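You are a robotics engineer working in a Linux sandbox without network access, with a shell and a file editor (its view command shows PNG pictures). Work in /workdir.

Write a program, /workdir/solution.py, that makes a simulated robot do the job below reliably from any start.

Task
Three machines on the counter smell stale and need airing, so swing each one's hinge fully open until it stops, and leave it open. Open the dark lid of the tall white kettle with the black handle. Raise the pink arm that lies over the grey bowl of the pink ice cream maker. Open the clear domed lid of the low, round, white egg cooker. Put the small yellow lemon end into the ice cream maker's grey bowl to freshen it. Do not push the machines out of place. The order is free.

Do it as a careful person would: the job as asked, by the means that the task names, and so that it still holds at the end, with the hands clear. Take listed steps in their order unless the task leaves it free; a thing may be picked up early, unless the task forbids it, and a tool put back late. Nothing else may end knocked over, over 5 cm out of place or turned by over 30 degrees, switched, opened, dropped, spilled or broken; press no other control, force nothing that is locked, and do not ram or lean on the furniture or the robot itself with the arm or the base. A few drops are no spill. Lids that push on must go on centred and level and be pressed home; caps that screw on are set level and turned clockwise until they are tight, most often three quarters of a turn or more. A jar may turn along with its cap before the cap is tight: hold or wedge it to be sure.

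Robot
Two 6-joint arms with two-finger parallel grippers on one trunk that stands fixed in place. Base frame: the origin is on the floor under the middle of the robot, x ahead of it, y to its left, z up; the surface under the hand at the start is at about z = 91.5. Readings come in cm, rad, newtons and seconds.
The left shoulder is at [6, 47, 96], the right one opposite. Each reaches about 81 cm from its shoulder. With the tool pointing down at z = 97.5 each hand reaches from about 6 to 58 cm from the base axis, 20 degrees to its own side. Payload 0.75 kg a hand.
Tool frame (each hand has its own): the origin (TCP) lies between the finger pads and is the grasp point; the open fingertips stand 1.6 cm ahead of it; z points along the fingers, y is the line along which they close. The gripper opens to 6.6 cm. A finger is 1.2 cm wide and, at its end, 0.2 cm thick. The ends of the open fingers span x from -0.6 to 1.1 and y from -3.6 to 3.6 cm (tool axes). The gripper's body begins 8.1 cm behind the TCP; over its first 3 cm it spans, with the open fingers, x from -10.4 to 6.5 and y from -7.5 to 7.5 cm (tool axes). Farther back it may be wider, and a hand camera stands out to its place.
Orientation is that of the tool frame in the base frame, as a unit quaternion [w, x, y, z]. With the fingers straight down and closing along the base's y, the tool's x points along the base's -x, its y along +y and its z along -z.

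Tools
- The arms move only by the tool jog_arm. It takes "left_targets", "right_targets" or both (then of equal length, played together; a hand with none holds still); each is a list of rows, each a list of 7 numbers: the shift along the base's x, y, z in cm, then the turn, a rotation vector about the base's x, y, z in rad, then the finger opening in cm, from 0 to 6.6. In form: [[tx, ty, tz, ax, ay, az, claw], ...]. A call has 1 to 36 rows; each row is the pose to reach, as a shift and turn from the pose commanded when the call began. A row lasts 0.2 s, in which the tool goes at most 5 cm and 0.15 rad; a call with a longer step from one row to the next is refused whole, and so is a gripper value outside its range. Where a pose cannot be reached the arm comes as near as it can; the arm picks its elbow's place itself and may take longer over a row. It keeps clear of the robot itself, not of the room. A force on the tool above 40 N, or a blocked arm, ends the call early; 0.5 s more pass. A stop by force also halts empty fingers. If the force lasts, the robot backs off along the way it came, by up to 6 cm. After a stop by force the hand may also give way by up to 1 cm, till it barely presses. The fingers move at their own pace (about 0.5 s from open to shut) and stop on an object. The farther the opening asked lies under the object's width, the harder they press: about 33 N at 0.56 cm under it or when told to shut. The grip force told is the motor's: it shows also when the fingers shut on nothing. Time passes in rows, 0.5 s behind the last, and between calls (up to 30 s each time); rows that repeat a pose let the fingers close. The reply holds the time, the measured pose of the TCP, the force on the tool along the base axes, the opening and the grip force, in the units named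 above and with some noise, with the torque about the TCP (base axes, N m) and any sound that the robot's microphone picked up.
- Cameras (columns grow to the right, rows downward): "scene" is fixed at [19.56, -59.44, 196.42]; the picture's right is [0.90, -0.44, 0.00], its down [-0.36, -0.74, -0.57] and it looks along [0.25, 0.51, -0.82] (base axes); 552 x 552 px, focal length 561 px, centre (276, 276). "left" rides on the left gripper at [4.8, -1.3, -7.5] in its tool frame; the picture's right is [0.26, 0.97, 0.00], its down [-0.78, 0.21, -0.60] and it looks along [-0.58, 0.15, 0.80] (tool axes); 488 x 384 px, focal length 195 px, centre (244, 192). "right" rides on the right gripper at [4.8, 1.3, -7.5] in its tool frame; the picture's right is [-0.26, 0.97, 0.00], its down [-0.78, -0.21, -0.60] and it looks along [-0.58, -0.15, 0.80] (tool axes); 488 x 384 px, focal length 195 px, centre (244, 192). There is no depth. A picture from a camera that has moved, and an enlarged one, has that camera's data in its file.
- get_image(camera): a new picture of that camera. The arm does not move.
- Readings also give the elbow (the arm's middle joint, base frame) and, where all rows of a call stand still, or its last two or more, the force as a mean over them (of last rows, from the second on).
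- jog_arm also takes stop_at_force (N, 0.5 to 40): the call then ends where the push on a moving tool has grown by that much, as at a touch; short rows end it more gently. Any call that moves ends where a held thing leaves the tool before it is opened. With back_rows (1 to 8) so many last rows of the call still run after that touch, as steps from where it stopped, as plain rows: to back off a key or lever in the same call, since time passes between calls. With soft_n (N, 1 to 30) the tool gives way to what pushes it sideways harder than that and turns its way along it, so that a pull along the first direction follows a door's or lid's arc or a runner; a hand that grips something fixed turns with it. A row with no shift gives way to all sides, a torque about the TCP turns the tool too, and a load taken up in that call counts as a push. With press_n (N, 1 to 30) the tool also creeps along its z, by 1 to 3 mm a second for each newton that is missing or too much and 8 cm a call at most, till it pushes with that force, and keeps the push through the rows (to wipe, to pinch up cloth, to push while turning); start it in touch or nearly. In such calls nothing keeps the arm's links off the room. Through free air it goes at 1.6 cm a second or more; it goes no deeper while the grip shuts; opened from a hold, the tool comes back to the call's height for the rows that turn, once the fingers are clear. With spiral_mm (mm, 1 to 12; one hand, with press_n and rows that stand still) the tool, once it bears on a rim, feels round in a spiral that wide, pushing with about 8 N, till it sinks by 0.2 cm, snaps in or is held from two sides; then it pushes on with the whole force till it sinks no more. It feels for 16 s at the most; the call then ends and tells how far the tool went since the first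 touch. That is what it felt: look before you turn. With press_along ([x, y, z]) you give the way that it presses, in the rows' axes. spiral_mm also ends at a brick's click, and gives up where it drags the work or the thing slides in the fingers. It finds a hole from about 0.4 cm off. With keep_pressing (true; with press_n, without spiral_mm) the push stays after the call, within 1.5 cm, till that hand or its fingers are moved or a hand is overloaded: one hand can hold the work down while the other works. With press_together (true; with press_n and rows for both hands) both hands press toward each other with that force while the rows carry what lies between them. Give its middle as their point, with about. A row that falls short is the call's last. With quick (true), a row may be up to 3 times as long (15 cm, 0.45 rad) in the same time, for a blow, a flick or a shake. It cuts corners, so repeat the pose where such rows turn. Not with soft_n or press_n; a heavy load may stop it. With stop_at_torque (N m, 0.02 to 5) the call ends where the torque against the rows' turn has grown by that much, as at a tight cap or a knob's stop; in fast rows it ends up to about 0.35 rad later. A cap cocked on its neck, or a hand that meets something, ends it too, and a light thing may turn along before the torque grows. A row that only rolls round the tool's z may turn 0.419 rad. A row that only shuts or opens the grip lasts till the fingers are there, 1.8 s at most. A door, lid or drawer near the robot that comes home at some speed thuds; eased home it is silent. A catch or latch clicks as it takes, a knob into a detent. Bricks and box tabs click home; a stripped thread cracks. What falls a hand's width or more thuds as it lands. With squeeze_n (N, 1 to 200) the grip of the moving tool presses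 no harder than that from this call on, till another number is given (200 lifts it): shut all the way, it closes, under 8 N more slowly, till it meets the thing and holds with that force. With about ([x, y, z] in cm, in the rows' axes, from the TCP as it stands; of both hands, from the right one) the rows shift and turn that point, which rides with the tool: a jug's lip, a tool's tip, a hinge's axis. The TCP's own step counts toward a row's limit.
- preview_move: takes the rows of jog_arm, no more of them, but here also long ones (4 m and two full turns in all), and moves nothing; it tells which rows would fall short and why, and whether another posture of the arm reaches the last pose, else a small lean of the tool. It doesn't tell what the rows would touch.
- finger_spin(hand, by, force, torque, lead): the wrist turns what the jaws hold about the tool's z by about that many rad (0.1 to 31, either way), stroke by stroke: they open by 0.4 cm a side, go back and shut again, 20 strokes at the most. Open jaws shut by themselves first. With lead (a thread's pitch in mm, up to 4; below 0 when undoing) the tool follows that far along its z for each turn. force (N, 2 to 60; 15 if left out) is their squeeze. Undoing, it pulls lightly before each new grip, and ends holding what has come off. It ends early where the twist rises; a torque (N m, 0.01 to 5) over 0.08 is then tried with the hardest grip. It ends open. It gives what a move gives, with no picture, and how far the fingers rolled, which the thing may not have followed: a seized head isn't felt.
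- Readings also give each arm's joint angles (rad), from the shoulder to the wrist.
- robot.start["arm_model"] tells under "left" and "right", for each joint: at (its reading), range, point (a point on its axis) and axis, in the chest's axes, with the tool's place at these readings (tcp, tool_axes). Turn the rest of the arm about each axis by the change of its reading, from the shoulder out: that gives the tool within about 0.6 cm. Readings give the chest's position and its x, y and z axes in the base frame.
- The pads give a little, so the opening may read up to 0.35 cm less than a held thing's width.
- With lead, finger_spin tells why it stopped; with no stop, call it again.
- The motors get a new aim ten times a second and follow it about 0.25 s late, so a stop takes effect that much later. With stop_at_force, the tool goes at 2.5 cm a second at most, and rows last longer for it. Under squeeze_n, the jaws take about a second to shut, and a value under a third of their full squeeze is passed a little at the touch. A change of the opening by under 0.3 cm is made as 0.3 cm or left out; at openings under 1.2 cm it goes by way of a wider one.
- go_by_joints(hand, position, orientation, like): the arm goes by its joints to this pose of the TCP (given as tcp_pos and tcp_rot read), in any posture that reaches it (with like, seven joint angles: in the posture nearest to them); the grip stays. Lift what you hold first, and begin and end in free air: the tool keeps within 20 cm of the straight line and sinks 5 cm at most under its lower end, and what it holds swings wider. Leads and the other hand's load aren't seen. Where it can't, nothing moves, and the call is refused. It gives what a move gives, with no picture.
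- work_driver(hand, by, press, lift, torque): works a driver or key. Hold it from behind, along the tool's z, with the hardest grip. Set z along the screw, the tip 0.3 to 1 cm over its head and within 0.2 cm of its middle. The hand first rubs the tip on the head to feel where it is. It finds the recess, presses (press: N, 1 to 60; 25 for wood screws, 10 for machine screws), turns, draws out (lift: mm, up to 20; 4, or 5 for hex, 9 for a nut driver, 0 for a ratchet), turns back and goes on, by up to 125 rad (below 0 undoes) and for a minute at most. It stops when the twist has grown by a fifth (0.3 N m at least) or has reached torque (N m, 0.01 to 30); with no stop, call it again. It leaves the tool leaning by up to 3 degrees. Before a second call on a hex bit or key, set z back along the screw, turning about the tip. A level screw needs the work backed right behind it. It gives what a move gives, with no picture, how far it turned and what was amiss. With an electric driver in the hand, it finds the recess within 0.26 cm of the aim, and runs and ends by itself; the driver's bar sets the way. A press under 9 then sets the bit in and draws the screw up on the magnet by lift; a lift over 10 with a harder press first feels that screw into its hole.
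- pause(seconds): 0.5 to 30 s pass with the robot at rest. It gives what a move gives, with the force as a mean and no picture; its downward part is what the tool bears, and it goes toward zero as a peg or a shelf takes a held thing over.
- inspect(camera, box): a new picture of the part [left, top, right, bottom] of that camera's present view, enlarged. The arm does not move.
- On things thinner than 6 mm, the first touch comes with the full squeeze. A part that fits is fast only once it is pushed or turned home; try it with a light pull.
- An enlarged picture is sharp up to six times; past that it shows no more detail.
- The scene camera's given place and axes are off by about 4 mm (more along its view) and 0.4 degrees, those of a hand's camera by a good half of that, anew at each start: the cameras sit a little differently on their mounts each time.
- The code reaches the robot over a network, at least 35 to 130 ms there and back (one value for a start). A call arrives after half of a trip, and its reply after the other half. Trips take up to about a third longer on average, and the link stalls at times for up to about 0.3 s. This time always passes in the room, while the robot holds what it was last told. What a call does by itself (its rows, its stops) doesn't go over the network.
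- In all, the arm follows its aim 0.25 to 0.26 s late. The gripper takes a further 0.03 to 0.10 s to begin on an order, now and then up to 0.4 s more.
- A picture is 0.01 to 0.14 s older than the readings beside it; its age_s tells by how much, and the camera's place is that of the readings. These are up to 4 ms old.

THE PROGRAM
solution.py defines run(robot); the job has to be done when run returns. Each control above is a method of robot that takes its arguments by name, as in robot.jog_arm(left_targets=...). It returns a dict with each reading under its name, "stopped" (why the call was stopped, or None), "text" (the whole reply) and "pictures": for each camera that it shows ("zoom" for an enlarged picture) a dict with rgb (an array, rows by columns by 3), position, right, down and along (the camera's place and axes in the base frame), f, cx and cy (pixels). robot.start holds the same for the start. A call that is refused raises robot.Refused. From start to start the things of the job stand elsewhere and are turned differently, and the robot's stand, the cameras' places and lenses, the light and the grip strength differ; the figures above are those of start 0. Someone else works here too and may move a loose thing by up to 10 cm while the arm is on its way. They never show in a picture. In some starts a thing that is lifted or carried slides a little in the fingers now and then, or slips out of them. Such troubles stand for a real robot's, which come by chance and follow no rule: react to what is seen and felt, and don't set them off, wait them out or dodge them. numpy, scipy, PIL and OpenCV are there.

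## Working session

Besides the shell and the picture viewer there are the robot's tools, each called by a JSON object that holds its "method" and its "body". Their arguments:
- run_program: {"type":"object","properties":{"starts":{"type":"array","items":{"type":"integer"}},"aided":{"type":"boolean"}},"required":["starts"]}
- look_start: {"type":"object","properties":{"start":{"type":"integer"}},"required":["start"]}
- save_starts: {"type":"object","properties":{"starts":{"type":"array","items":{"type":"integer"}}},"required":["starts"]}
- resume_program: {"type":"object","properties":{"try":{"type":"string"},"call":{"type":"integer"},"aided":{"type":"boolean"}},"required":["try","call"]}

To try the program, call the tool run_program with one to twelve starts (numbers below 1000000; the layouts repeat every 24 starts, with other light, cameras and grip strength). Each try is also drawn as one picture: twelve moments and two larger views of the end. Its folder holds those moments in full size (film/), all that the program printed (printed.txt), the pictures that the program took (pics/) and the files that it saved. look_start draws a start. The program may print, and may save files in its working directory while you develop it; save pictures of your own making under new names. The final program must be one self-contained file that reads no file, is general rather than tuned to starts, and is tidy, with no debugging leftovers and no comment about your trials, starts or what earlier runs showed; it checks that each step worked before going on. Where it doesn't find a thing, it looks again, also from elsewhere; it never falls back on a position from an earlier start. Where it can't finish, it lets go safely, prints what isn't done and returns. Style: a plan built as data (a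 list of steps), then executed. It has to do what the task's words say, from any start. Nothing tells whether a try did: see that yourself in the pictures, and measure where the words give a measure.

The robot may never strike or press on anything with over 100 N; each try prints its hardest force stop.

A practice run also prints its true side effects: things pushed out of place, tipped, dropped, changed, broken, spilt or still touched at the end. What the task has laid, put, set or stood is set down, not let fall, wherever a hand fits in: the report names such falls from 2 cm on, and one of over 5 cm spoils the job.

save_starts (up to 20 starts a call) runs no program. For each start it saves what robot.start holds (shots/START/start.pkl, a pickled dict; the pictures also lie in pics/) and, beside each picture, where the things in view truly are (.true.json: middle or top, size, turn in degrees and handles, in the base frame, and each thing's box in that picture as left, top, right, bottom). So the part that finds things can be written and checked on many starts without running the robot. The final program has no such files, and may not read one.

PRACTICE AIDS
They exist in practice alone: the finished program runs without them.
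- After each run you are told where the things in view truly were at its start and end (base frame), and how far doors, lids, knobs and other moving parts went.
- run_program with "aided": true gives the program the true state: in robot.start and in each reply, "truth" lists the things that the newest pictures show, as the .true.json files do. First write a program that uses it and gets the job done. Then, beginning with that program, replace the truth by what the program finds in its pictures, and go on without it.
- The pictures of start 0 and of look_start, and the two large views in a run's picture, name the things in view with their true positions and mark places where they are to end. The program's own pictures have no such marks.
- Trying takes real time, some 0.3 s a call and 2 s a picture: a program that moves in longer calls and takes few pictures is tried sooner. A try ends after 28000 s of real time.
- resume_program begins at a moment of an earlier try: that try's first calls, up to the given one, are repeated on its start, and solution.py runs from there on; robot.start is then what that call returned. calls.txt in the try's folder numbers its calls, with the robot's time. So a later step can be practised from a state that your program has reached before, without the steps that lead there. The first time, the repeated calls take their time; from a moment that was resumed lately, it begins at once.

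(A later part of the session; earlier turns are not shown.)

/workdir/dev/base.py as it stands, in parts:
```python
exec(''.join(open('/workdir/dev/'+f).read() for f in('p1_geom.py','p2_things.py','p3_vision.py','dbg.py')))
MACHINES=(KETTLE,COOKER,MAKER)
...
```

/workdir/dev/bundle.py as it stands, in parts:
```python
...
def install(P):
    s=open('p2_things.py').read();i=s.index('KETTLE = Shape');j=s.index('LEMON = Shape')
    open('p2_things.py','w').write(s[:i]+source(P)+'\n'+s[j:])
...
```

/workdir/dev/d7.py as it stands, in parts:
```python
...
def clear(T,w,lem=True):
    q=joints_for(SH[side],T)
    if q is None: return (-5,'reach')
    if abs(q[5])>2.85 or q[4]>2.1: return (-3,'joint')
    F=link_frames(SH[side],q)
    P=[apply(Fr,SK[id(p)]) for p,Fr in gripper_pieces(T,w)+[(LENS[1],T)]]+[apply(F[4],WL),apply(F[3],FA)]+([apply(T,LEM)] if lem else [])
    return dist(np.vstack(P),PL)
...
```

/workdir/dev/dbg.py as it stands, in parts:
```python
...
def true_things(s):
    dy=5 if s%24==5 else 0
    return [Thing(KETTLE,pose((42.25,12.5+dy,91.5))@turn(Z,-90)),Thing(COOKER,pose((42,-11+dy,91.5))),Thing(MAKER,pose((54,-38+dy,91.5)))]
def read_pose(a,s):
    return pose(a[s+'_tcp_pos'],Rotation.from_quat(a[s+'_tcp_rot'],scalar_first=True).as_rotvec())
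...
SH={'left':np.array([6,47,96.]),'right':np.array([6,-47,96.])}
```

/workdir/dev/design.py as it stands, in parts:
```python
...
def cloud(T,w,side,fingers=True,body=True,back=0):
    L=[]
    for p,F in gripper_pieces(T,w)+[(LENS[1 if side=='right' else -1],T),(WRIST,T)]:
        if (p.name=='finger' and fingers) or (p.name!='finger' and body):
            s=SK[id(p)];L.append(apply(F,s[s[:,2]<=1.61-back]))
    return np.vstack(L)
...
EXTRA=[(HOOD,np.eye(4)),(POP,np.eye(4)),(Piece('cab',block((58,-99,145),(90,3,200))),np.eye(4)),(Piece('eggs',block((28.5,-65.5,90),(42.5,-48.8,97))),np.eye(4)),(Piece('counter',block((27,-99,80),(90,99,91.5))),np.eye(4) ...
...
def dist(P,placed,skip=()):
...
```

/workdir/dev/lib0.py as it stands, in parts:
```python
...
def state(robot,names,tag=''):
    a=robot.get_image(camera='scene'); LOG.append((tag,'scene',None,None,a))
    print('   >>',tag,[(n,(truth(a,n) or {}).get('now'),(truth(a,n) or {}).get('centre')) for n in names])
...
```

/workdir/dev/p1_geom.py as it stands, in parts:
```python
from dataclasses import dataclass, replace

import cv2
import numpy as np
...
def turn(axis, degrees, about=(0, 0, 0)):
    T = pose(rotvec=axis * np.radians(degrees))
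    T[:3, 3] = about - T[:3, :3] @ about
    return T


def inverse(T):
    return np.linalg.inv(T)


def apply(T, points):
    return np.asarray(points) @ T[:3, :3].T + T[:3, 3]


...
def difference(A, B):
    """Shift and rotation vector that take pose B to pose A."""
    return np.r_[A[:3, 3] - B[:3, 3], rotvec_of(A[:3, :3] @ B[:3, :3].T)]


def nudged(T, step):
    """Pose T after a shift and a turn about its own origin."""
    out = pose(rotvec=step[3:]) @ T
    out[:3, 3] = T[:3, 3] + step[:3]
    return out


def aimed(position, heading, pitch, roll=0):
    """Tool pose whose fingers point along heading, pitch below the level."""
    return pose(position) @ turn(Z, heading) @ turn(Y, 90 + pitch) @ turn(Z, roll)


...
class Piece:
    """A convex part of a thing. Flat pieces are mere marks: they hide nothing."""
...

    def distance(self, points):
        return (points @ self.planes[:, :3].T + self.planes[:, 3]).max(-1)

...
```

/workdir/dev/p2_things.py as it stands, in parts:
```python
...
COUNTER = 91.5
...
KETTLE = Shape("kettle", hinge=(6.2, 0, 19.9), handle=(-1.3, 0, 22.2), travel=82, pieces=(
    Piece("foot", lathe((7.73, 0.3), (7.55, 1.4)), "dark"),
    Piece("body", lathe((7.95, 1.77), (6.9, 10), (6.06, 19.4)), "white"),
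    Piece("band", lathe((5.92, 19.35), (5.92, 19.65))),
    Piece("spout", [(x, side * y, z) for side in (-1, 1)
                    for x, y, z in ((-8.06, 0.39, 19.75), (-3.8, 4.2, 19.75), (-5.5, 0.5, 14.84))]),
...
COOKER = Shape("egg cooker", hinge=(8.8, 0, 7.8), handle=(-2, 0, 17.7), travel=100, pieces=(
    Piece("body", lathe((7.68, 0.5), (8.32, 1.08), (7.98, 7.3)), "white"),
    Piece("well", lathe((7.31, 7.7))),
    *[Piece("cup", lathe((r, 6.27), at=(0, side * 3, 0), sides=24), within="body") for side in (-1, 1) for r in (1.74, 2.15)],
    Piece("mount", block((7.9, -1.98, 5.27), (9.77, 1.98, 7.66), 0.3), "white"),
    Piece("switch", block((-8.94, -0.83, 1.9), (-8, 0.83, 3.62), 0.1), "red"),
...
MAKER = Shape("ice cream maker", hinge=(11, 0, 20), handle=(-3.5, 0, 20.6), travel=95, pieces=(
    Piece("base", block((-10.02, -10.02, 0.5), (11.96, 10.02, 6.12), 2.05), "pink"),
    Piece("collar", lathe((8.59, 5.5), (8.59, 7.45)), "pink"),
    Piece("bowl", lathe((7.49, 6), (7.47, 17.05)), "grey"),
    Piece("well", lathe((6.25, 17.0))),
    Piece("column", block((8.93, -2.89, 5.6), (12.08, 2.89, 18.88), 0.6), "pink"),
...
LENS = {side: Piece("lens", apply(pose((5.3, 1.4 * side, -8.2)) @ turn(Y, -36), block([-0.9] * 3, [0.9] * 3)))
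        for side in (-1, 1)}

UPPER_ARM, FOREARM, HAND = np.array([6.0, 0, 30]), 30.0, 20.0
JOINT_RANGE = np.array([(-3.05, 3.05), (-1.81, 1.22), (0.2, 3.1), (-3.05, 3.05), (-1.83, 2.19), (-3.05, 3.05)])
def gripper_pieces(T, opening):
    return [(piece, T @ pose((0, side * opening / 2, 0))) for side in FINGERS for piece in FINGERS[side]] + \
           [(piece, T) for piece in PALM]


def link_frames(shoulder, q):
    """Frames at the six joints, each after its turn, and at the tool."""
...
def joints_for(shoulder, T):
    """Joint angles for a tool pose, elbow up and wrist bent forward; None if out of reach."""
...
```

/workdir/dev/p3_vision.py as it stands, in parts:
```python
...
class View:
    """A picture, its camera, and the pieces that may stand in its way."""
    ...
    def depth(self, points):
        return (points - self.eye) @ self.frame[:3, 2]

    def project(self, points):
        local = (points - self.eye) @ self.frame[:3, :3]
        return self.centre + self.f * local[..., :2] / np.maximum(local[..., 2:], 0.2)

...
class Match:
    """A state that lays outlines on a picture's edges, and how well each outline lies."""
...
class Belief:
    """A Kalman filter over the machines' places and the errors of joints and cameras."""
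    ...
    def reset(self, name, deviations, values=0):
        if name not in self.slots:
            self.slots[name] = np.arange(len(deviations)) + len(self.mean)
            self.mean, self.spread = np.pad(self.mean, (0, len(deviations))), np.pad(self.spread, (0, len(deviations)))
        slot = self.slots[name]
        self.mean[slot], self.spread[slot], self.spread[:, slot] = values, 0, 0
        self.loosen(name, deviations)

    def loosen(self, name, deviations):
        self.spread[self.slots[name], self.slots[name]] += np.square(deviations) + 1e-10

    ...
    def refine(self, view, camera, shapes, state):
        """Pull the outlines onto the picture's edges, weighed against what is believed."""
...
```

View /workdir/view/z.png

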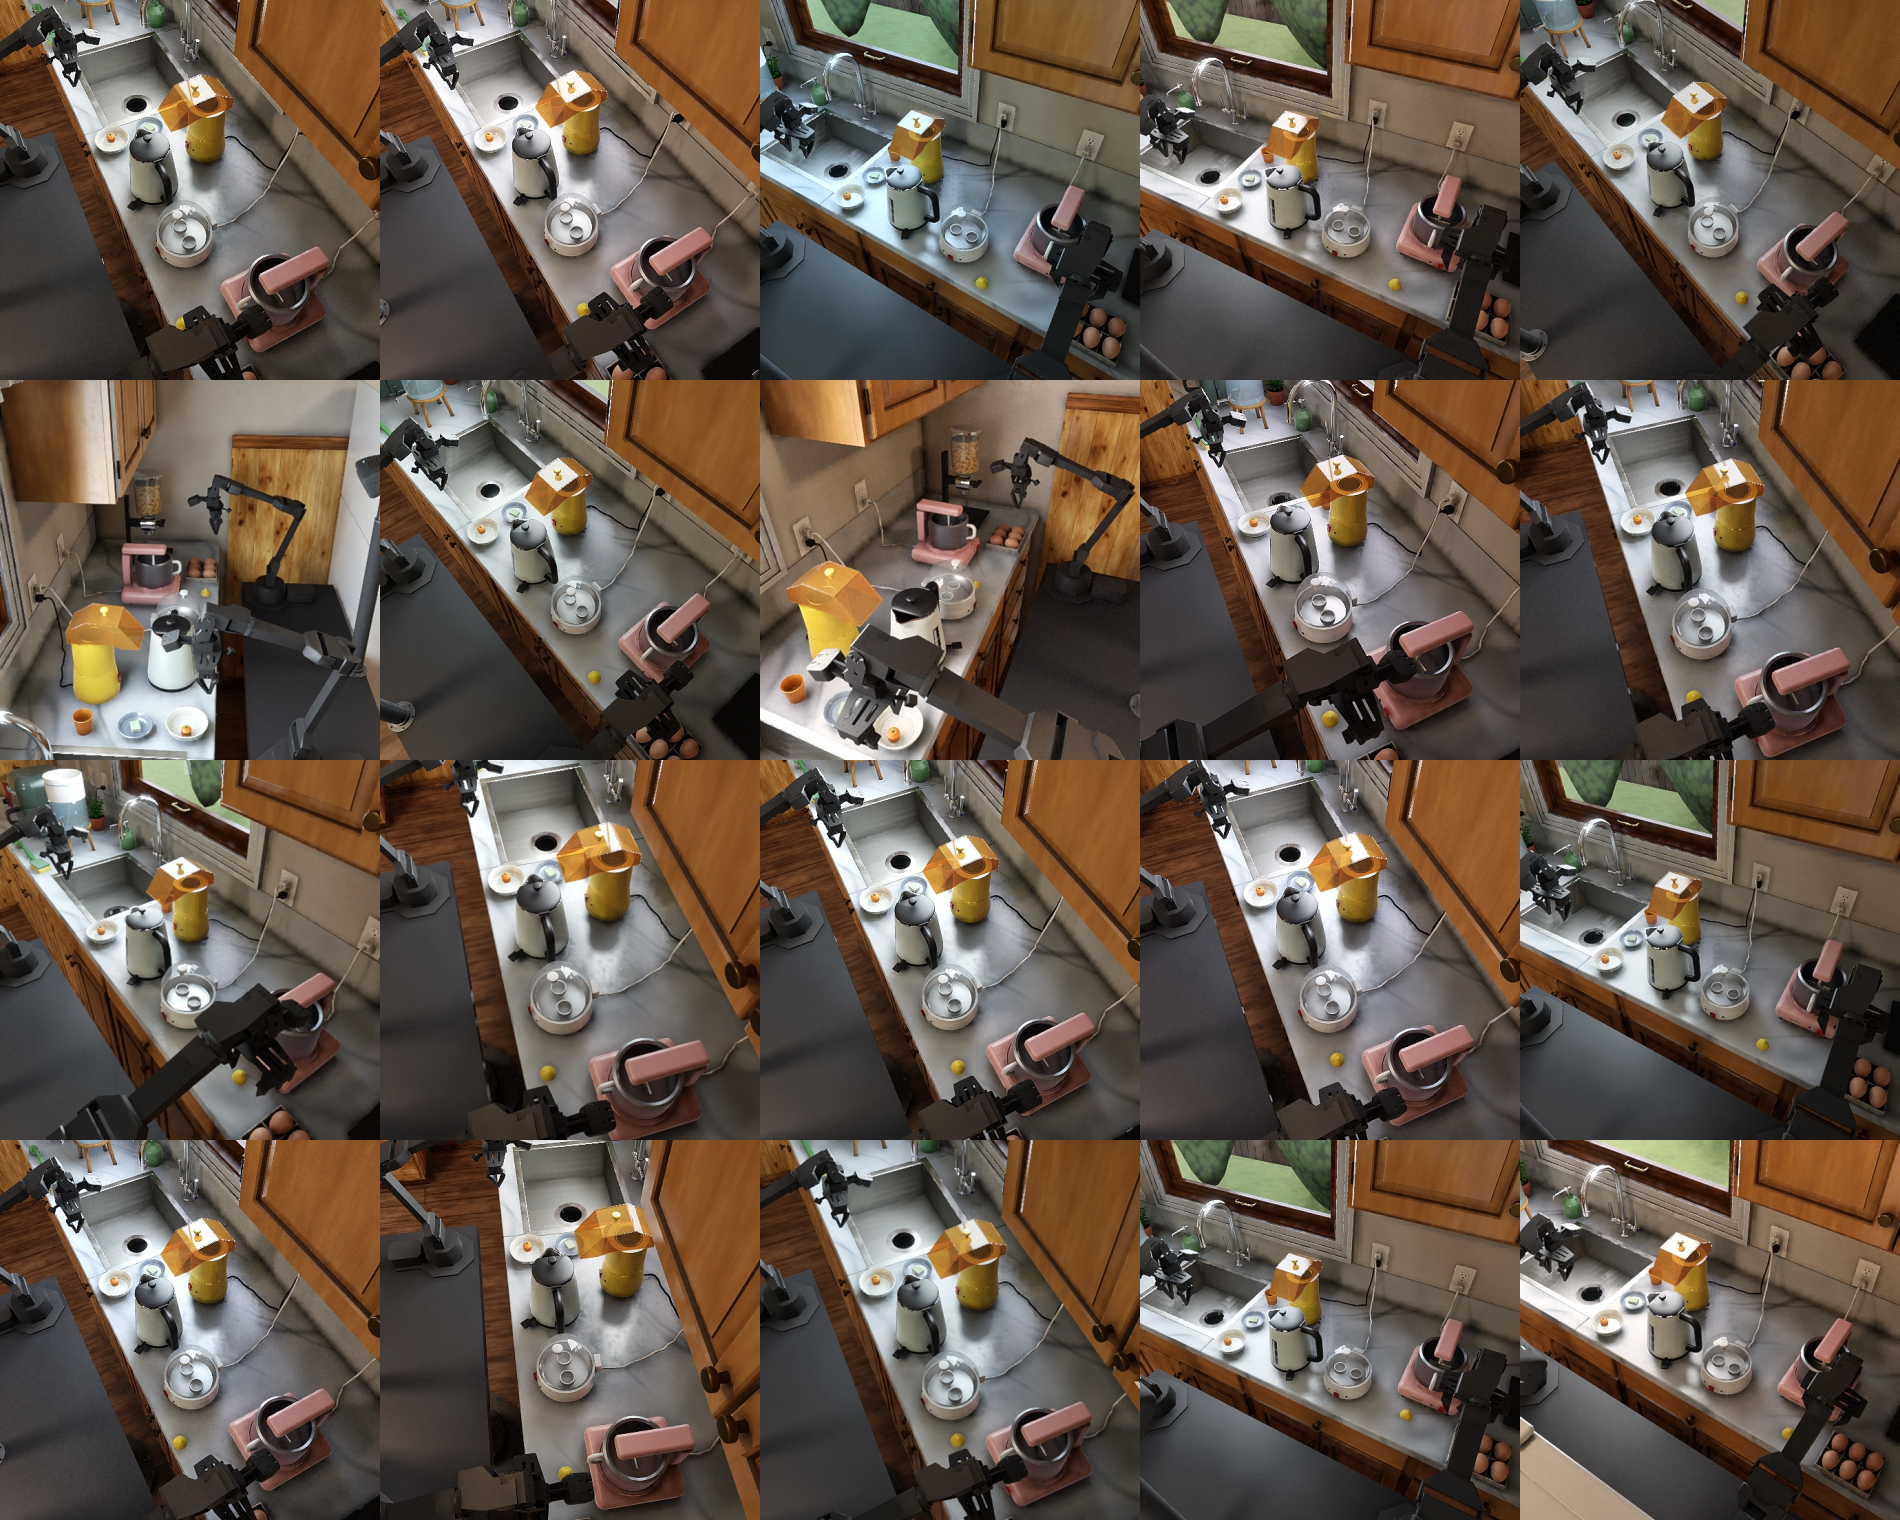

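```bash
cd /workdir/dev; python3 - <<'EOF'
s=open('p1_geom.py').read()
s=s.replace("from dataclasses import dataclass, replace\n","from dataclasses import dataclass, replace\nfrom functools import cached_property\n")
s=s.replace("    def distance(self, points):",'''    @cached_property
    def skin(self):
        """Points along the edges and across the faces, about a centimetre apart."""
        faces = self.corners[ConvexHull(self.corners).simplices]
        points = np.vstack([np.linspace(a, b, int(np.linalg.norm(a - b)) + 2)
                            for face in faces for a, b in zip(face, np.roll(face, 1, 0))])
        return points[np.unique((1.2 * points).round(), axis=0, return_index=True)[1]]

    def distance(self, points):''')
s=s.replace('''def aimed(''','''def spaced(A, B, pace):
    """Poses on the straight way from A to B, at most pace cm apart; A is left out."""
    step = difference(B, A)
    count = int(max(np.linalg.norm(step[:3]) / pace, np.linalg.norm(step[3:]) / min(0.08 * pace, 0.11))) + 1
    return [nudged(A, step * k / count) for k in range(1, count + 1)]


def aimed(''')
open('p1_geom.py','w').write(s)
s=open('p2_things.py').read()
s=s.replace('''UPPER_ARM, FOREARM''','''LINKS = {1: Piece("upper arm", block((-3, -4.5, 0), (6, 4.5, 32))),
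         2: Piece("elbow", block((-2, -4, -3), (20, 4, 3))),
         3: Piece("forearm", block((-10, -2.9, -3.5), (2.2, 2.9, 2.2))),
         4: Piece("wrist", block((-2.2, -2.9, -3.5), (6.5, 2.9, 2.2)))}

UPPER_ARM, FOREARM''')
open('p2_things.py','w').write(s)
EOF
cat > p4_arm.py <<'EOF'


# -------------------------------------------------------------------- arms

class Trouble(Exception):
    """A step did not go as it should."""


WIDE = 6.6
SAG = np.radians([0, 0.65, 0.33, 0, -0.1, 0])
FRICTION = np.radians([0.1, 0.8, 0.42, 0.2, 0.28, 0.2])
JOINT_ERROR = np.radians([2.5, 1.5, 1.5, 4.5, 3, 4.5])


class Arm:
    """One arm. Its poses are true ones: the readings, put right by the believed joint errors."""

    def __init__(self, robot, side, belief):
        self.robot, self.side, self.belief, self.sign = robot, side, belief, 1 if side == "right" else -1
        self.shoulder = np.add(robot.start["chest position"], robot.start["arm_model"][side]["point"][1])
        self.opening, self.lead, self.trim = WIDE, np.zeros(6), np.zeros(6)
        belief.reset(side, JOINT_ERROR)
        belief.reset(side + " camera", [0.2] * 3 + [0.005] * 3)
        self.read(robot.start)
        self.commanded, self.aim = self.told_pose, self.told_joints

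    def read(self, reply):
        w, x, y, z = reply[self.side + "_tcp_rot"]
        self.told_pose = pose(reply[self.side + "_tcp_pos"], Rotation.from_quat([x, y, z, w]).as_rotvec())
        self.told_joints = np.delete(reply[self.side + "_joint angles"], 2) * [self.sign, 1, 1, self.sign, 1, self.sign]
        self.width = reply[self.side + "_width"]

    def tool_at(self, q):
        return link_frames(self.shoulder, q)[-1]

    @property
    def joints(self):
        return self.told_joints + self.belief[self.side]

    @property
    def pose(self):
        return self.tool_at(self.joints)

    def pieces(self, q, opening):
        frames = link_frames(self.shoulder, q)
        return gripper_pieces(frames[-1], opening) + [(LENS[self.sign], frames[-1])] + \
            [(piece, frames[k]) for k, piece in LINKS.items()]

    def solve(self, T):
        """Joint angles for a pose that the arm takes with ease, else None."""
        q = joints_for(self.shoulder, T)
        if q is None:
            return None
        told = q - self.belief[self.side]
        within = (told > JOINT_RANGE[:, 0] + 0.04).all() and (told < JOINT_RANGE[:, 1] - 0.04).all()
        return q if within and told[2] > 0.55 and told[4] > 0.2 else None

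    def reaches(self, poses):
        return all(self.solve(T) is not None for T in poses)

    def play(self, path, hold=1, **options):
        """Run through joint angles, leading each joint by its friction."""
        poses = [self.commanded]
        for q in path:
            aim = q - self.belief[self.side]
            self.lead, self.aim = np.clip(self.lead + (aim - self.aim) / 0.004, -1, 1), aim
            poses += spaced(poses[-1], self.tool_at(aim - SAG + FRICTION * self.lead + self.trim), 4.8)
        poses = poses[1:] + poses[-1:] * hold
        for first in range(0, len(poses), 36):
            batch = poses[first:first + 36]
            rows = [difference(T, self.commanded).tolist() + [float(self.opening)] for T in batch]
            reply = self.robot.jog_arm(**{self.side + "_targets": rows}, **options)
            self.read(reply)
            self.commanded = batch[-1]
            if reply["stopped"]:
                self.commanded, self.aim, self.trim = self.told_pose, self.told_joints, np.zeros(6)
                raise Trouble(f"the {self.side} arm was stopped: {reply['stopped']}")

    def glide(self, poses, pace=1.0):
        """Go straight from pose to pose."""
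        way = [self.tool_at(self.aim + self.belief[self.side])] + list(poses)
        path = [joints_for(self.shoulder, T) for A, B in zip(way, way[1:]) for T in spaced(A, B, pace)]
        if any(q is None for q in path):
            raise Trouble(f"the way is out of the {self.side} arm's reach")
        self.play(path)

    def settle(self, within=0.15):
        """Work off what the soft joints fall short of their aim."""
        for _ in range(3):
            goal = self.aim + self.belief[self.side]
            if np.linalg.norm(difference(self.tool_at(goal), self.pose)[:3]) < within:
                return
            self.trim = np.clip(self.trim + 0.8 * (self.aim - self.told_joints), -0.02, 0.02)
            self.aim = self.told_joints
            self.play([goal])

    def grip(self, opening, **options):
        self.opening = min(opening, WIDE)
        self.play([], hold=4, **options)
        return self.width


def clearance(pieces, things):
    """The least distance from the pieces to the things and to the counter."""
    points = np.vstack([apply(T, piece.skin) for piece, T in pieces])
    least = min(points[:, 2].min() - COUNTER, 5)
    for piece, T in (placed for thing in things for placed in thing.placed() if not placed[0].flat):
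        near = points[np.linalg.norm(points - apply(T, piece.centre), axis=1) < piece.radius + least]
        if len(near):
            least = min(least, piece.distance(apply(inverse(T), near)).min())
    return least
EOF
cat > p5_site.py <<'EOF'


# ------------------------------------------------------- seeing and moving

MACHINES = (KETTLE, COOKER, MAKER)


class Site:
    """The robot, with what it believes about the counter before it."""

    def __init__(self, robot):
        self.robot, self.belief = robot, Belief()
        self.arms = [Arm(robot, side, self.belief) for side in ("left", "right")]
        self.belief.reset("scene", [0.4, 0.4, 0.7] + [0.007] * 3)
        self.belief.reset("jitter", [0.06] * 3 + [0.003] * 3)

    @property
    def found(self):
        return [shape for shape in MACHINES if shape.name in self.belief.slots]

    @property
    def things(self):
        return [self.belief.thing(shape) for shape in self.found]

    def view_of(self, picture, arm=None):
        """A picture, and its camera's pose as a function of the state."""
        view, slots = View(picture), self.belief.slots
        self.belief.reset("jitter", [0.06] * 3 + [0.003] * 3)
        if arm:
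            self.belief.loosen(arm.side, np.full(6, 0.001))
            told, mount = arm.told_joints, inverse(arm.tool_at(arm.told_joints)) @ view.told_frame

        def camera(state):
            error = state[slots[arm.side + " camera" if arm else "scene"]] + state[slots["jitter"]]
            frame = arm.tool_at(told + state[slots[arm.side]]) @ mount if arm else view.told_frame
            return frame @ pose(error[:3], error[3:])

        view.camera, view.frame = camera, camera(self.belief.mean)
        self.block(view)
        return view

    def block(self, view):
        view.blockers = [placed for arm in self.arms for placed in arm.pieces(arm.joints, arm.width)
                         if placed[0].distance(apply(inverse(placed[1]), view.eye)) > 0.8]

    def hand_view(self, arm):
        return self.view_of(self.robot.get_image(camera=arm.side)["pictures"][arm.side], arm)

    def absorb(self, view, shape=None, angles=()):
        """Learn from a view if it shows the shape; for its lid, each of the angles is tried."""
        belief = self.belief
        match = belief.match(view, view.camera, self.found)
        for angle in angles:
            start = match.mean.copy()
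            start[belief.slots[shape.name][3]] = angle
            match = max(match, belief.refine(view, view.camera, self.found, start), key=lambda m: m.merit)
        seen = match.merit > 0.4 and (shape is None or match.scores.get((shape.name, False), 0) > 0.4)
        if seen:
            belief.mean, belief.spread = match.mean, match.spread
        view.frame = view.camera(belief.mean)
        self.block(view)
        return match if seen else None

    def travel(self, arm, T, load=(), pace=3.0):
        """Swing the joints to a pose, by a way that keeps clear of the machines."""
        start, goal, things = arm.joints, arm.solve(T), self.things
        if goal is None:
            raise Trouble(f"a pose is out of the {arm.side} arm's reach")

        def room(q):
            return clearance(arm.pieces(q, arm.opening) + [(piece, arm.tool_at(q) @ F) for piece, F in load], things)

        def drawn_back(q, by):
            return joints_for(arm.shoulder, pose(by) @ arm.tool_at(q))

        def steps(a, b):
            fine = [arm.tool_at(q) for q in np.linspace(a, b, 9)]
            moves = np.array([difference(B, A) for A, B in zip(fine, fine[1:])])
            count = 8 * max(np.linalg.norm(moves[:, :3], axis=1).max() / pace,
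                            np.linalg.norm(moves[:, 3:], axis=1).max() / 0.1, np.abs(b - a).max() / 1.0)
            return list(np.linspace(a, b, int(count) + 2)[1:])

        needed = min(2.5, room(start) - 0.3, room(goal) - 0.3)
        routes = [[]] + [route for by in ((-4, 0, 4), (-10, 0, 2), (-2, 0, 10), (-12, 0, 10))
                         for a, b in [(drawn_back(start, by), drawn_back(goal, by))] for route in ([b], [a], [a, b])]
        for route in routes + [[arm.solve(self.rest_pose(arm))]]:
            if any(q is None or q[2] < 0.55 or q[4] > JOINT_RANGE[4, 1] for q in route):
                continue
            way = [start, *route, goal]
            path = [q for a, b in zip(way, way[1:]) for q in steps(a, b)]
            if all(room(q) >= needed for q in path):
                arm.trim = np.zeros(6)
                return arm.play(path)
        raise Trouble(f"the {arm.side} arm has no clear way")

    def rest_pose(self, arm):
        return aimed((arm.shoulder[0] + 17, arm.shoulder[1], COUNTER + 22), 0, 85)

    def rest(self, arm):
        self.travel(arm, self.rest_pose(arm))

    def viewpoints(self, arm, shape, height):
        """Poses from which the hand's camera sees a machine well, the easiest first."""
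        target = apply(self.belief.thing(shape).frame, Z * height)
        bearing = np.degrees(np.arctan2(*(target - arm.shoulder)[1::-1]))
        for turned, pitch in ((0, 55), (25, 60), (-25, 60), (0, 70)):
            T = aimed(target, bearing + turned, pitch) @ pose((6, 0, -20))
            q = arm.solve(T)
            if q is not None and clearance(arm.pieces(q, WIDE), self.things) > 3:
                yield T

    def inspect(self, arm, shape, angles=()):
        """Look at a machine with a hand's camera, from one place after another until it is seen."""
        arm.opening = WIDE
        for T in self.viewpoints(arm, shape, shape.hinge[2] * 0.5 + 8):
            self.travel(arm, T)
            match = self.absorb(self.hand_view(arm), shape, angles)
            if match and (not len(angles) or match.scores.get((shape.name, True), 0) > 0.3):
                return self.belief.thing(shape)
        raise Trouble(f"the {shape.name} is not seen from near")
EOF
cat > p6_lids.py <<'EOF'


# -------------------------------------------------------------------- lids

@dataclass(frozen=True)
class Lift:
    """A grip on a lid's handle. Heading and pitches are in the lid's frame, so that the
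    fingers' closing line stays fixed to the lid and the handle only pivots about it."""
    shape: Shape
    point: tuple
    width: float
    headings: tuple
    pitches: tuple
    angle: float

    def pose(self, thing, heading, angle):
        pitch = np.interp(angle, (0, self.angle), self.pitches)
        return replace(thing, angle=angle).lid_frame @ aimed(self.point, heading, pitch) @ pose((0, 0, -0.5))


@dataclass(frozen=True)
class Push:
    """A fingertip's push on a lid's inside. It starts lead degrees short of the lid."""
    shape: Shape
    point: tuple
    opening: float
    headings: tuple
    pitch: float
    lead: float

    def pose(self, thing, heading, angle):
        tip = apply(turn(Y, angle, self.shape.hinge), self.point)
        finger = np.sign(heading) * (self.opening / 2 + 0.1) if self.opening else 0
        return thing.frame @ aimed(tip, heading, self.pitch) @ pose((-0.1, -finger, -1.6))


def backed(T, by, up=0):
    return T @ pose((-up, 0, -by))


def choose(site, shape, headings, poses_for):
    """The first heading, and the arm, for which all poses are in reach and clear of the other machines."""
    thing = site.belief.thing(shape)
    others = [other for other in site.things if other.shape is not shape]
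    for heading in headings:
        for arm in sorted(site.arms, key=lambda a: np.linalg.norm(a.shoulder - thing.frame[:3, 3])):
            poses = poses_for(thing, heading)
            if arm.reaches(poses) and all(clearance(arm.pieces(arm.solve(T), WIDE), others) > 1 for T in poses):
                return arm, heading
    raise Trouble(f"no arm gets at the {shape.name}")


def measure_lid(site, arm, shape, expected):
    """Look how far a lid stands open after it was touched."""
    x, y, yaw, _ = site.belief[shape.name]
    site.belief.loosen(shape.name, [0.4, 0.4, 2, 0])
    site.belief.reset_part(shape.name, 3, expected, 50)
    return site.inspect(arm, shape, np.arange(0, shape.travel + 6, 8)).angle


def lift(site, grip):
    shape = grip.shape

    def poses_for(thing, heading):
        arc = [grip.pose(thing, heading, a) for a in np.linspace(thing.angle, grip.angle, 12)]
        return [backed(arc[0], 5, 1), *arc, backed(arc[-1], 3.5, 1.5)]

    arm, heading = choose(site, shape, grip.headings, poses_for)
    site.inspect(arm, shape)
    arm.opening = min(grip.width + 2.5, WIDE)
    site.travel(arm, poses_for(site.belief.thing(shape), heading)[0])
    site.absorb(site.hand_view(arm), shape)
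    before, *arc, after = poses_for(site.belief.thing(shape), heading)
    arm.glide([before, backed(arc[0], 0, 0.3)])
    arm.glide(arc[:1])
    arm.settle()
    note(site, "at handle")
    held = abs(arm.grip(0, squeeze_n=15) - grip.width) < 0.7
    note(site, "gripped")
    if held:
        arm.glide(arc[1:], 0.7)
    note(site, "swung")
    arm.grip(grip.width + 2)
    arm.glide([after if held else before])
    return measure_lid(site, arm, shape, grip.angle)


def push(site, touch, beyond):
    shape = touch.shape

    def poses_for(thing, heading):
        arc = [touch.pose(thing, heading, a) for a in np.linspace(thing.angle - touch.lead, shape.travel + beyond, 12)]
        return [backed(arc[0], 6), *arc, backed(arc[-1], 10)]

    arm, heading = choose(site, shape, touch.headings, poses_for)
    before, *arc, after = poses_for(site.belief.thing(shape), heading)
    arm.opening = touch.opening
    site.travel(arm, before)
    arm.glide(arc[:1])
    arm.settle()
    note(site, "behind lid")
    arm.glide(arc[1:], 0.6)
    note(site, "pushed")
    arm.glide([after], 1.5)
    return measure_lid(site, arm, shape, shape.travel)


LIFTS = [Lift(KETTLE, (-1.3, 0, 22.4), 2.2, (60, -60, 30, -30, 0), (35, 15), 50),
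         Lift(COOKER, (-2, 0, 17.8), 2.7, (0, 30, -30, 60, -60), (50, -5), 46),
         Lift(MAKER, (-3.4, 0, 20.8), 5.3, (0,), (40, -25), 55)]
PUSHES = [Push(KETTLE, (-2.3, 0, 19.2), 0, (15, -15, 40, -40), 20, 8),
          Push(COOKER, (-4.8, 0, 13.7), 0, (0, 15, -15), -8, 32),
          Push(MAKER, (-3.2, 0, 18.8), WIDE, (30, -30), 18, 6)]
EOF
python3 - <<'EOF'
s=open('/workdir/dev/p3_vision.py').read()
s=s.replace("    def loosen(self",'''    def reset_part(self, name, index, value, deviation):
        k = self.slots[name][index]
        self.mean[k], self.spread[k], self.spread[:, k] = value, 0, 0
        self.spread[k, k] = deviation ** 2

    def loosen(self''')
open('/workdir/dev/p3_vision.py','w').write(s)
EOF
cat > hooks.py <<'EOF'
LOG=[];TRUTH={}
class Spy:
    def __init__(s,r): s.r=r;s.start=r.start;s.Refused=r.Refused;s.see(r.start)
    def see(s,a):
        s.last=a
        for t in a.get('truth',[]): TRUTH[t['name']]=t
    def __getattr__(s,k):
        def f(**kw):
            a=getattr(s.r,k)(**kw);s.see(a)
            if k=='jog_arm':
                ex=[l for l in a['text'].split('\n') if not l.startswith(('left_','right_','chest','clock','stops so'))and l.strip()]
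                if ex: print('    !',ex)
            return a
        return f
LIDS={'kettle':'kettle lid','egg cooker':'egg cooker lid','ice cream maker':'ice cream maker arm'}
def tr(n):
    t=TRUTH.get(LIDS[n],{});return t.get('now'),t.get('pivot')
_view_of=Site.view_of;_absorb=Site.absorb
def view_of(self,picture,arm=None):
    v=_view_of(self,picture,arm)
    v.entry=dict(p=picture,side=arm.side if arm else None,arms={a.side:(a.told_joints,a.width) for a in self.arms},truth=dict(TRUTH),mean=self.belief.mean.copy(),spread=self.belief.spread.copy(),slots=dict(self.belief.slots),frame=v.frame);LOG.append(v.entry);return v
def absorb(self,view,shape=None,angles=()):
    m=_absorb(self,view,shape,angles);view.entry.update(after=self.belief.mean.copy(),frame=view.frame,slots=dict(self.belief.slots),shape=shape and shape.name)
    if shape and shape.name in self.belief.slots:
        t=self.belief.thing(shape)
        print('  look',len(LOG)-1,view.entry['side'],shape.name[:6],m and '%.2f'%m.merit,m and [round(float(m.scores.get((shape.name,k),0)),2) for k in(False,True)],self.belief[shape.name],apply(t.frame,shape.hinge)[:2],*(tr(shape.name) if TRUTH else ()))
    return m
Site.view_of=view_of;Site.absorb=absorb
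def dump(): pickle.dump(LOG,open('log.pkl','wb'))
def zoom(site,c,r):
    v=View(site.robot.start['pictures']['scene']) if not hasattr(site,'sv') else site.sv;site.sv=v
    u=v.project(np.array(c));rr=r*v.f/v.depth(np.array(c));box=[int(x) for x in np.clip(np.r_[u-rr,u+rr],0,552)]
    return site.view_of(site.robot.inspect(camera='scene',box=box)['pictures']['zoom'])
CUR=[None];ZOOM=True
def note(site,tag):
    arm=CUR[0];d=difference(arm.pose,arm.tool_at(arm.aim+site.belief[arm.side]))
    if ZOOM: zoom(site,arm.pose[:3,3],13).entry['tag']=tag
    print(' ',tag,arm.pose[:3,3],'err',d[:3],'w',arm.width,*[(k[:3],tr(k)) for k in LIDS if TRUTH and tr(k)[1] and np.linalg.norm(tr(k)[1]-arm.pose[:3,3])<21])
_play=Arm.play
def play(self,*a,**k): CUR[0]=self;return _play(self,*a,**k)
Arm.play=play
def aided_site(robot):
    site=Site(Spy(robot));dy=TRUTH['egg cooker lid']['pivot'][1]+11
    for t,yaw in zip(true_things(0),(-90,0,0)): site.belief.reset(t.shape.name,[.4,.4,2,.3],[t.frame[0,3]+.2,t.frame[1,3]+dy-.3,yaw+1,0])
    return site
EOF
cat > e4.py <<'EOF'
def run(robot):
    import traceback
    site=aided_site(robot)
    for g,p in zip(LIFTS,PUSHES):
        try:
            print(g.shape.name);a=lift(site,g)
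            if a>25: push(site,p,2)
        except Trouble: traceback.print_exc(file=sys.stdout)
        if g.shape is not COOKER: site.rest(CUR[0])
        dump()
EOF
cat > fake.py <<'EOF'
"""dry run: a robot that follows its rows exactly"""
class Fake:
    Refused=RuntimeError
    def __init__(s,n):
        s.start=pickle.load(open(f'/workdir/shots/{n}/start.pkl','rb'));s.a=dict(s.start);s.T={k:read_pose(s.start,k) for k in SH};s.n=0;s.rows=0;s.hold=2.4;s.trace=[]
    def jog_arm(s,left_targets=None,right_targets=None,**k):
        side='left' if left_targets else 'right';rows=np.array(left_targets or right_targets);assert len(rows)<=36
        P=[s.T[side]]+[nudged(s.T[side],r[:6]) for r in rows]
        for A,B in zip(P,P[1:]):
            d=difference(B,A);assert np.linalg.norm(d[:3])<5 and np.linalg.norm(d[3:])<.15,d
        s.trace+=[(side,T,r[6]) for T,r in zip(P[1:],rows)]
        s.T[side]=P[-1];q=joints_for(SH[side],P[-1])+SAG-FRICTION*CUR[0].lead;T=link_frames(SH[side],q)[-1];sg=1 if side=='right' else -1
        s.a=dict(s.a);s.a[side+'_tcp_pos']=T[:3,3];s.a[side+'_tcp_rot']=Rotation.from_matrix(T[:3,:3]).as_quat(scalar_first=True)
        s.a[side+'_joint angles']=np.insert(q*[sg,1,1,sg,1,sg],2,0);s.a[side+'_width']=rows[-1,6] or s.hold;s.a['text']='';s.n+=1;s.rows+=len(rows)
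        print('   jog',side,len(rows),T[:3,3],np.degrees(q).round(),'hood/cab',min(dist(cloud(T,rows[-1,6],side),EXTRA) for T in P))
        return s.a
EOF
cat > dry.py <<'EOF'
src=lambda *f:''.join(open('/workdir/dev/'+x).read() for x in f)
exec(src('design.py'));exec(src('p4_arm.py','p5_site.py','p6_lids.py','hooks.py','fake.py'))
ZOOM=False
r=Fake(0);TRUTH['egg cooker lid']=dict(pivot=[50.8,-11+float(sys.argv[1]),99.3]);site=aided_site(r);TRUTH.clear()
Site.hand_view=lambda s,a:None
Site.absorb=lambda s,v,shape=None,angles=():Match(0,0,1,{(shape.name,True):1})
for g,p in zip(LIFTS,PUSHES):
    print(g.shape.name);r.hold=g.width;t0=time.time();lift(site,g);push(site,p,2)
    if g.shape is not COOKER: site.rest(CUR[0])
print(r.n,r.rows,time.time()-t0)
EOF
OMP_NUM_THREADS=1 python3 dry.py 0 2>&1 | cut -c1-150
```

```text
kettle
   jog left 12 [ 30.6   23.52 122.39] [-44. -20.  85.   0.  80.   0.] hood/cab (22.72, 'counter')
   jog left 7 [ 38.99  15.41 117.87] [-52. -11.  96.  26.  46. -33.] hood/cab (24.76, 'counter')
   jog left 8 [ 42.22  13.61 114.43] [-49.  -5.  96.  27.  39. -33.] hood/cab (5.15, 'hood')
   jog left 2 [ 42.07  13.7  114.19] [-49.  -5.  96.  27.  39. -34.] hood/cab (5.15, 'hood')
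  at handle [ 42.07  13.7  114.19] err [ 0. -0. -0.] w 4.7
   jog left 4 [ 42.07  13.7  114.19] [-49.  -5.  96.  27.  39. -34.] hood/cab (21.95, 'counter')
  gripped [ 42.07  13.7  114.19] err [ 0. -0. -0.] w 2.2
   jog left 23 [ 42.09   8.96 119.02] [-62.  11.  69.  48.  68.  -9.] hood/cab (21.88, 'counter')
  swung [ 42.09   8.96 119.02] err [-0.  0.  0.] w 2.2
   jog left 4 [ 42.09   8.96 119.02] [-62.  11.  69.  48.  68.  -9.] hood/cab (25.14, 'counter')
   jog left 5 [ 39.51   8.07 121.68] [-66.  11.  63.  49.  74.  -7.] hood/cab (25.14, 'counter')
   jog left 11 [ 30.6   23.52 122.39] [-44. -20.  85.   0.  80.   0.] hood/cab (26.99, 'counter')
   jog left 13 [ 40.48  19.62 119.26] [-18. -10. 101. -67.  58.  78.] hood/cab (24.36, 'counter')
   jog left 7 [ 42.03  14.2  117.21] [-26.  -3.  98. -67.  50.  78.] hood/cab (6.22, 'hood')
  behind lid [ 42.03  14.2  117.21] err [0. 0. 0.] w 2.2
   jog left 12 [ 42.13   9.   120.42] [-33.   2.  86. -59.  46.  65.] hood/cab (6.22, 'hood')
  pushed [ 42.13   9.   120.42] err [ 0. -0. -0.] w 2.2
   jog left 8 [ 39.54  18.03 123.84] [-21. -10.  92. -61.  59.  67.] hood/cab (8.06, 'hood')
   jog left 12 [ 30.6   23.52 122.39] [-44. -20.  85.  -0.  80.  -0.] hood/cab (29.22, 'counter')
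   jog left 12 [ 23.   47.  113.5] [ -0. -37. 108.   0. 104.  -0.] hood/cab (20.69, 'counter')
egg cooker
   jog right 12 [ 30.53 -22.81 116.34] [ 45. -23. 100.   0.  68.   0.] hood/cab (16.96, 'cab')
   jog right 10 [ 37.43 -11.38 114.16] [ 62.   8.  73. -35.  79.  62.] hood/cab (18.85, 'cab')
   jog right 8 [ 40.11 -11.34 109.88] [ 59.  10.  78. -35.  71.  64.] hood/cab (16.57, 'counter')
   jog right 2 [ 39.88 -11.34 109.68] [ 59.  10.  79. -35.  71.  64.] hood/cab (16.57, 'counter')
  at handle [ 39.88 -11.34 109.68] err [0. 0. 0.] w 5.2
   jog right 4 [ 39.88 -11.34 109.68] [ 59.  10.  79. -35.  71.  64.] hood/cab (17.13, 'counter')
  gripped [ 39.88 -11.34 109.68] err [0. 0. 0.] w 2.7
   jog right 23 [ 50.31 -11.16 114.34] [ 51.  22.  57. -38.  69.  53.] hood/cab (13.99, 'cab')
  swung [ 50.31 -11.16 114.34] err [ 0. -0.  0.] w 2.7
   jog right 4 [ 50.31 -11.16 114.34] [ 51.  22.  57. -38.  69.  53.] hood/cab (13.99, 'cab')
   jog right 5 [ 48.66 -11.19 117.77] [ 52.  21.  51. -37.  75.  50.] hood/cab (11.06, 'cab')
   jog right 10 [ 30.53 -22.81 116.34] [ 45. -23. 100.  -0.  68.  -0.] hood/cab (11.08, 'cab')
   jog right 27 [ 31.69 -11.48 107.36] [  80.   13.  117. -103.   87.  131.] hood/cab (8.14, 'counter')
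   jog right 8 [ 37.63 -11.38 108.19] [  71.   14.  113. -108.   80.  130.] hood/cab (8.14, 'counter')
  behind lid [ 37.63 -11.38 108.19] err [-0. -0.  0.] w 2.7
   jog right 36 [ 54.34 -11.09 113.15] [  51.   24.   87. -115.   57.  121.] hood/cab (9.3, 'counter')
   jog right 9 [ 58.   -11.02 111.25] [  48.   29.   81. -117.   54.  123.] hood/cab (12.43, 'counter')
  pushed [ 58.   -11.02 111.25] err [ 0. -0.  0.] w 2.7
   jog right 8 [ 48.1  -11.2  109.86] [  58.   20.  100. -115.   66.  128.] hood/cab (11.91, 'counter')
   jog right 23 [ 30.53 -22.81 116.34] [ 45. -23. 100.  -0.  68.  -0.] hood/cab (11.91, 'counter')
ice cream maker
   jog right 9 [ 38.07 -41.21 122.44] [ 10. -23.  87.  -0.  80.   0.] hood/cab (17.03, 'cab')
   jog right 6 [ 47.23 -38.42 116.6 ] [ 18. -16. 101. -17.  48.  23.] hood/cab (12.66, 'cab')
   jog right 8 [ 50.61 -38.36 112.85] [ 16. -10. 102. -18.  41.  23.] hood/cab (12.66, 'cab')
   jog right 2 [ 50.42 -38.37 112.62] [ 16. -11. 103. -18.  40.  24.] hood/cab (15.42, 'cab')
  at handle [ 50.42 -38.37 112.62] err [ 0. -0.  0.] w 6.6
   jog right 4 [ 50.42 -38.37 112.62] [ 16. -11. 103. -18.  40.  24.] hood/cab (15.42, 'cab')
  gripped [ 50.42 -38.37 112.62] err [ 0. -0.  0.] w 5.3
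   jog right 23 [ 57.16 -38.25 124.  ] [ 14.  -0.  75. -15.  47.  17.] hood/cab (5.54, 'cab')
  swung [ 57.16 -38.25 124.  ] err [0. 0. 0.] w 5.3
   jog right 4 [ 57.16 -38.25 124.  ] [ 14.  -0.  75. -15.  47.  17.] hood/cab (5.54, 'cab')
   jog right 5 [ 54.88 -38.29 127.05] [ 15.  -3.  71. -15.  53.  16.] hood/cab (5.54, 'cab')
   jog right 8 [ 38.07 -41.21 122.44] [ 10. -23.  87.  -0.  80.   0.] hood/cab (7.78, 'cab')
   jog right 11 [ 50.56 -44.91 123.87] [-15. -12.  96.  61.  52. -66.] hood/cab (11.48, 'cab')
   jog right 8 [ 55.45 -41.97 122.02] [ -8.  -5.  91.  60.  44. -65.] hood/cab (8.36, 'cab')
  behind lid [ 55.45 -41.97 122.02] err [-0.  0.  0.] w 6.6
   jog right 23 [ 66.21 -41.78 126.33] [ -6.  20.  49.  46.  53. -45.] hood/cab (4.16, 'cab')
  pushed [ 66.21 -41.78 126.33] err [ 0.  0. -0.] w 6.6
   jog right 8 [ 58.06 -46.68 129.42] [-15.   5.  64.  53.  59. -52.] hood/cab (2.19, 'cab')
   jog right 10 [ 38.07 -41.21 122.44] [ 10. -23.  87.   0.  80.  -0.] hood/cab (5.22, 'cab')
   jog right 8 [ 23.  -47.  113.5] [ -0. -37. 108.   0. 104.  -0.] hood/cab (18.0, 'cab')
45 466 0.40235304832458496
```

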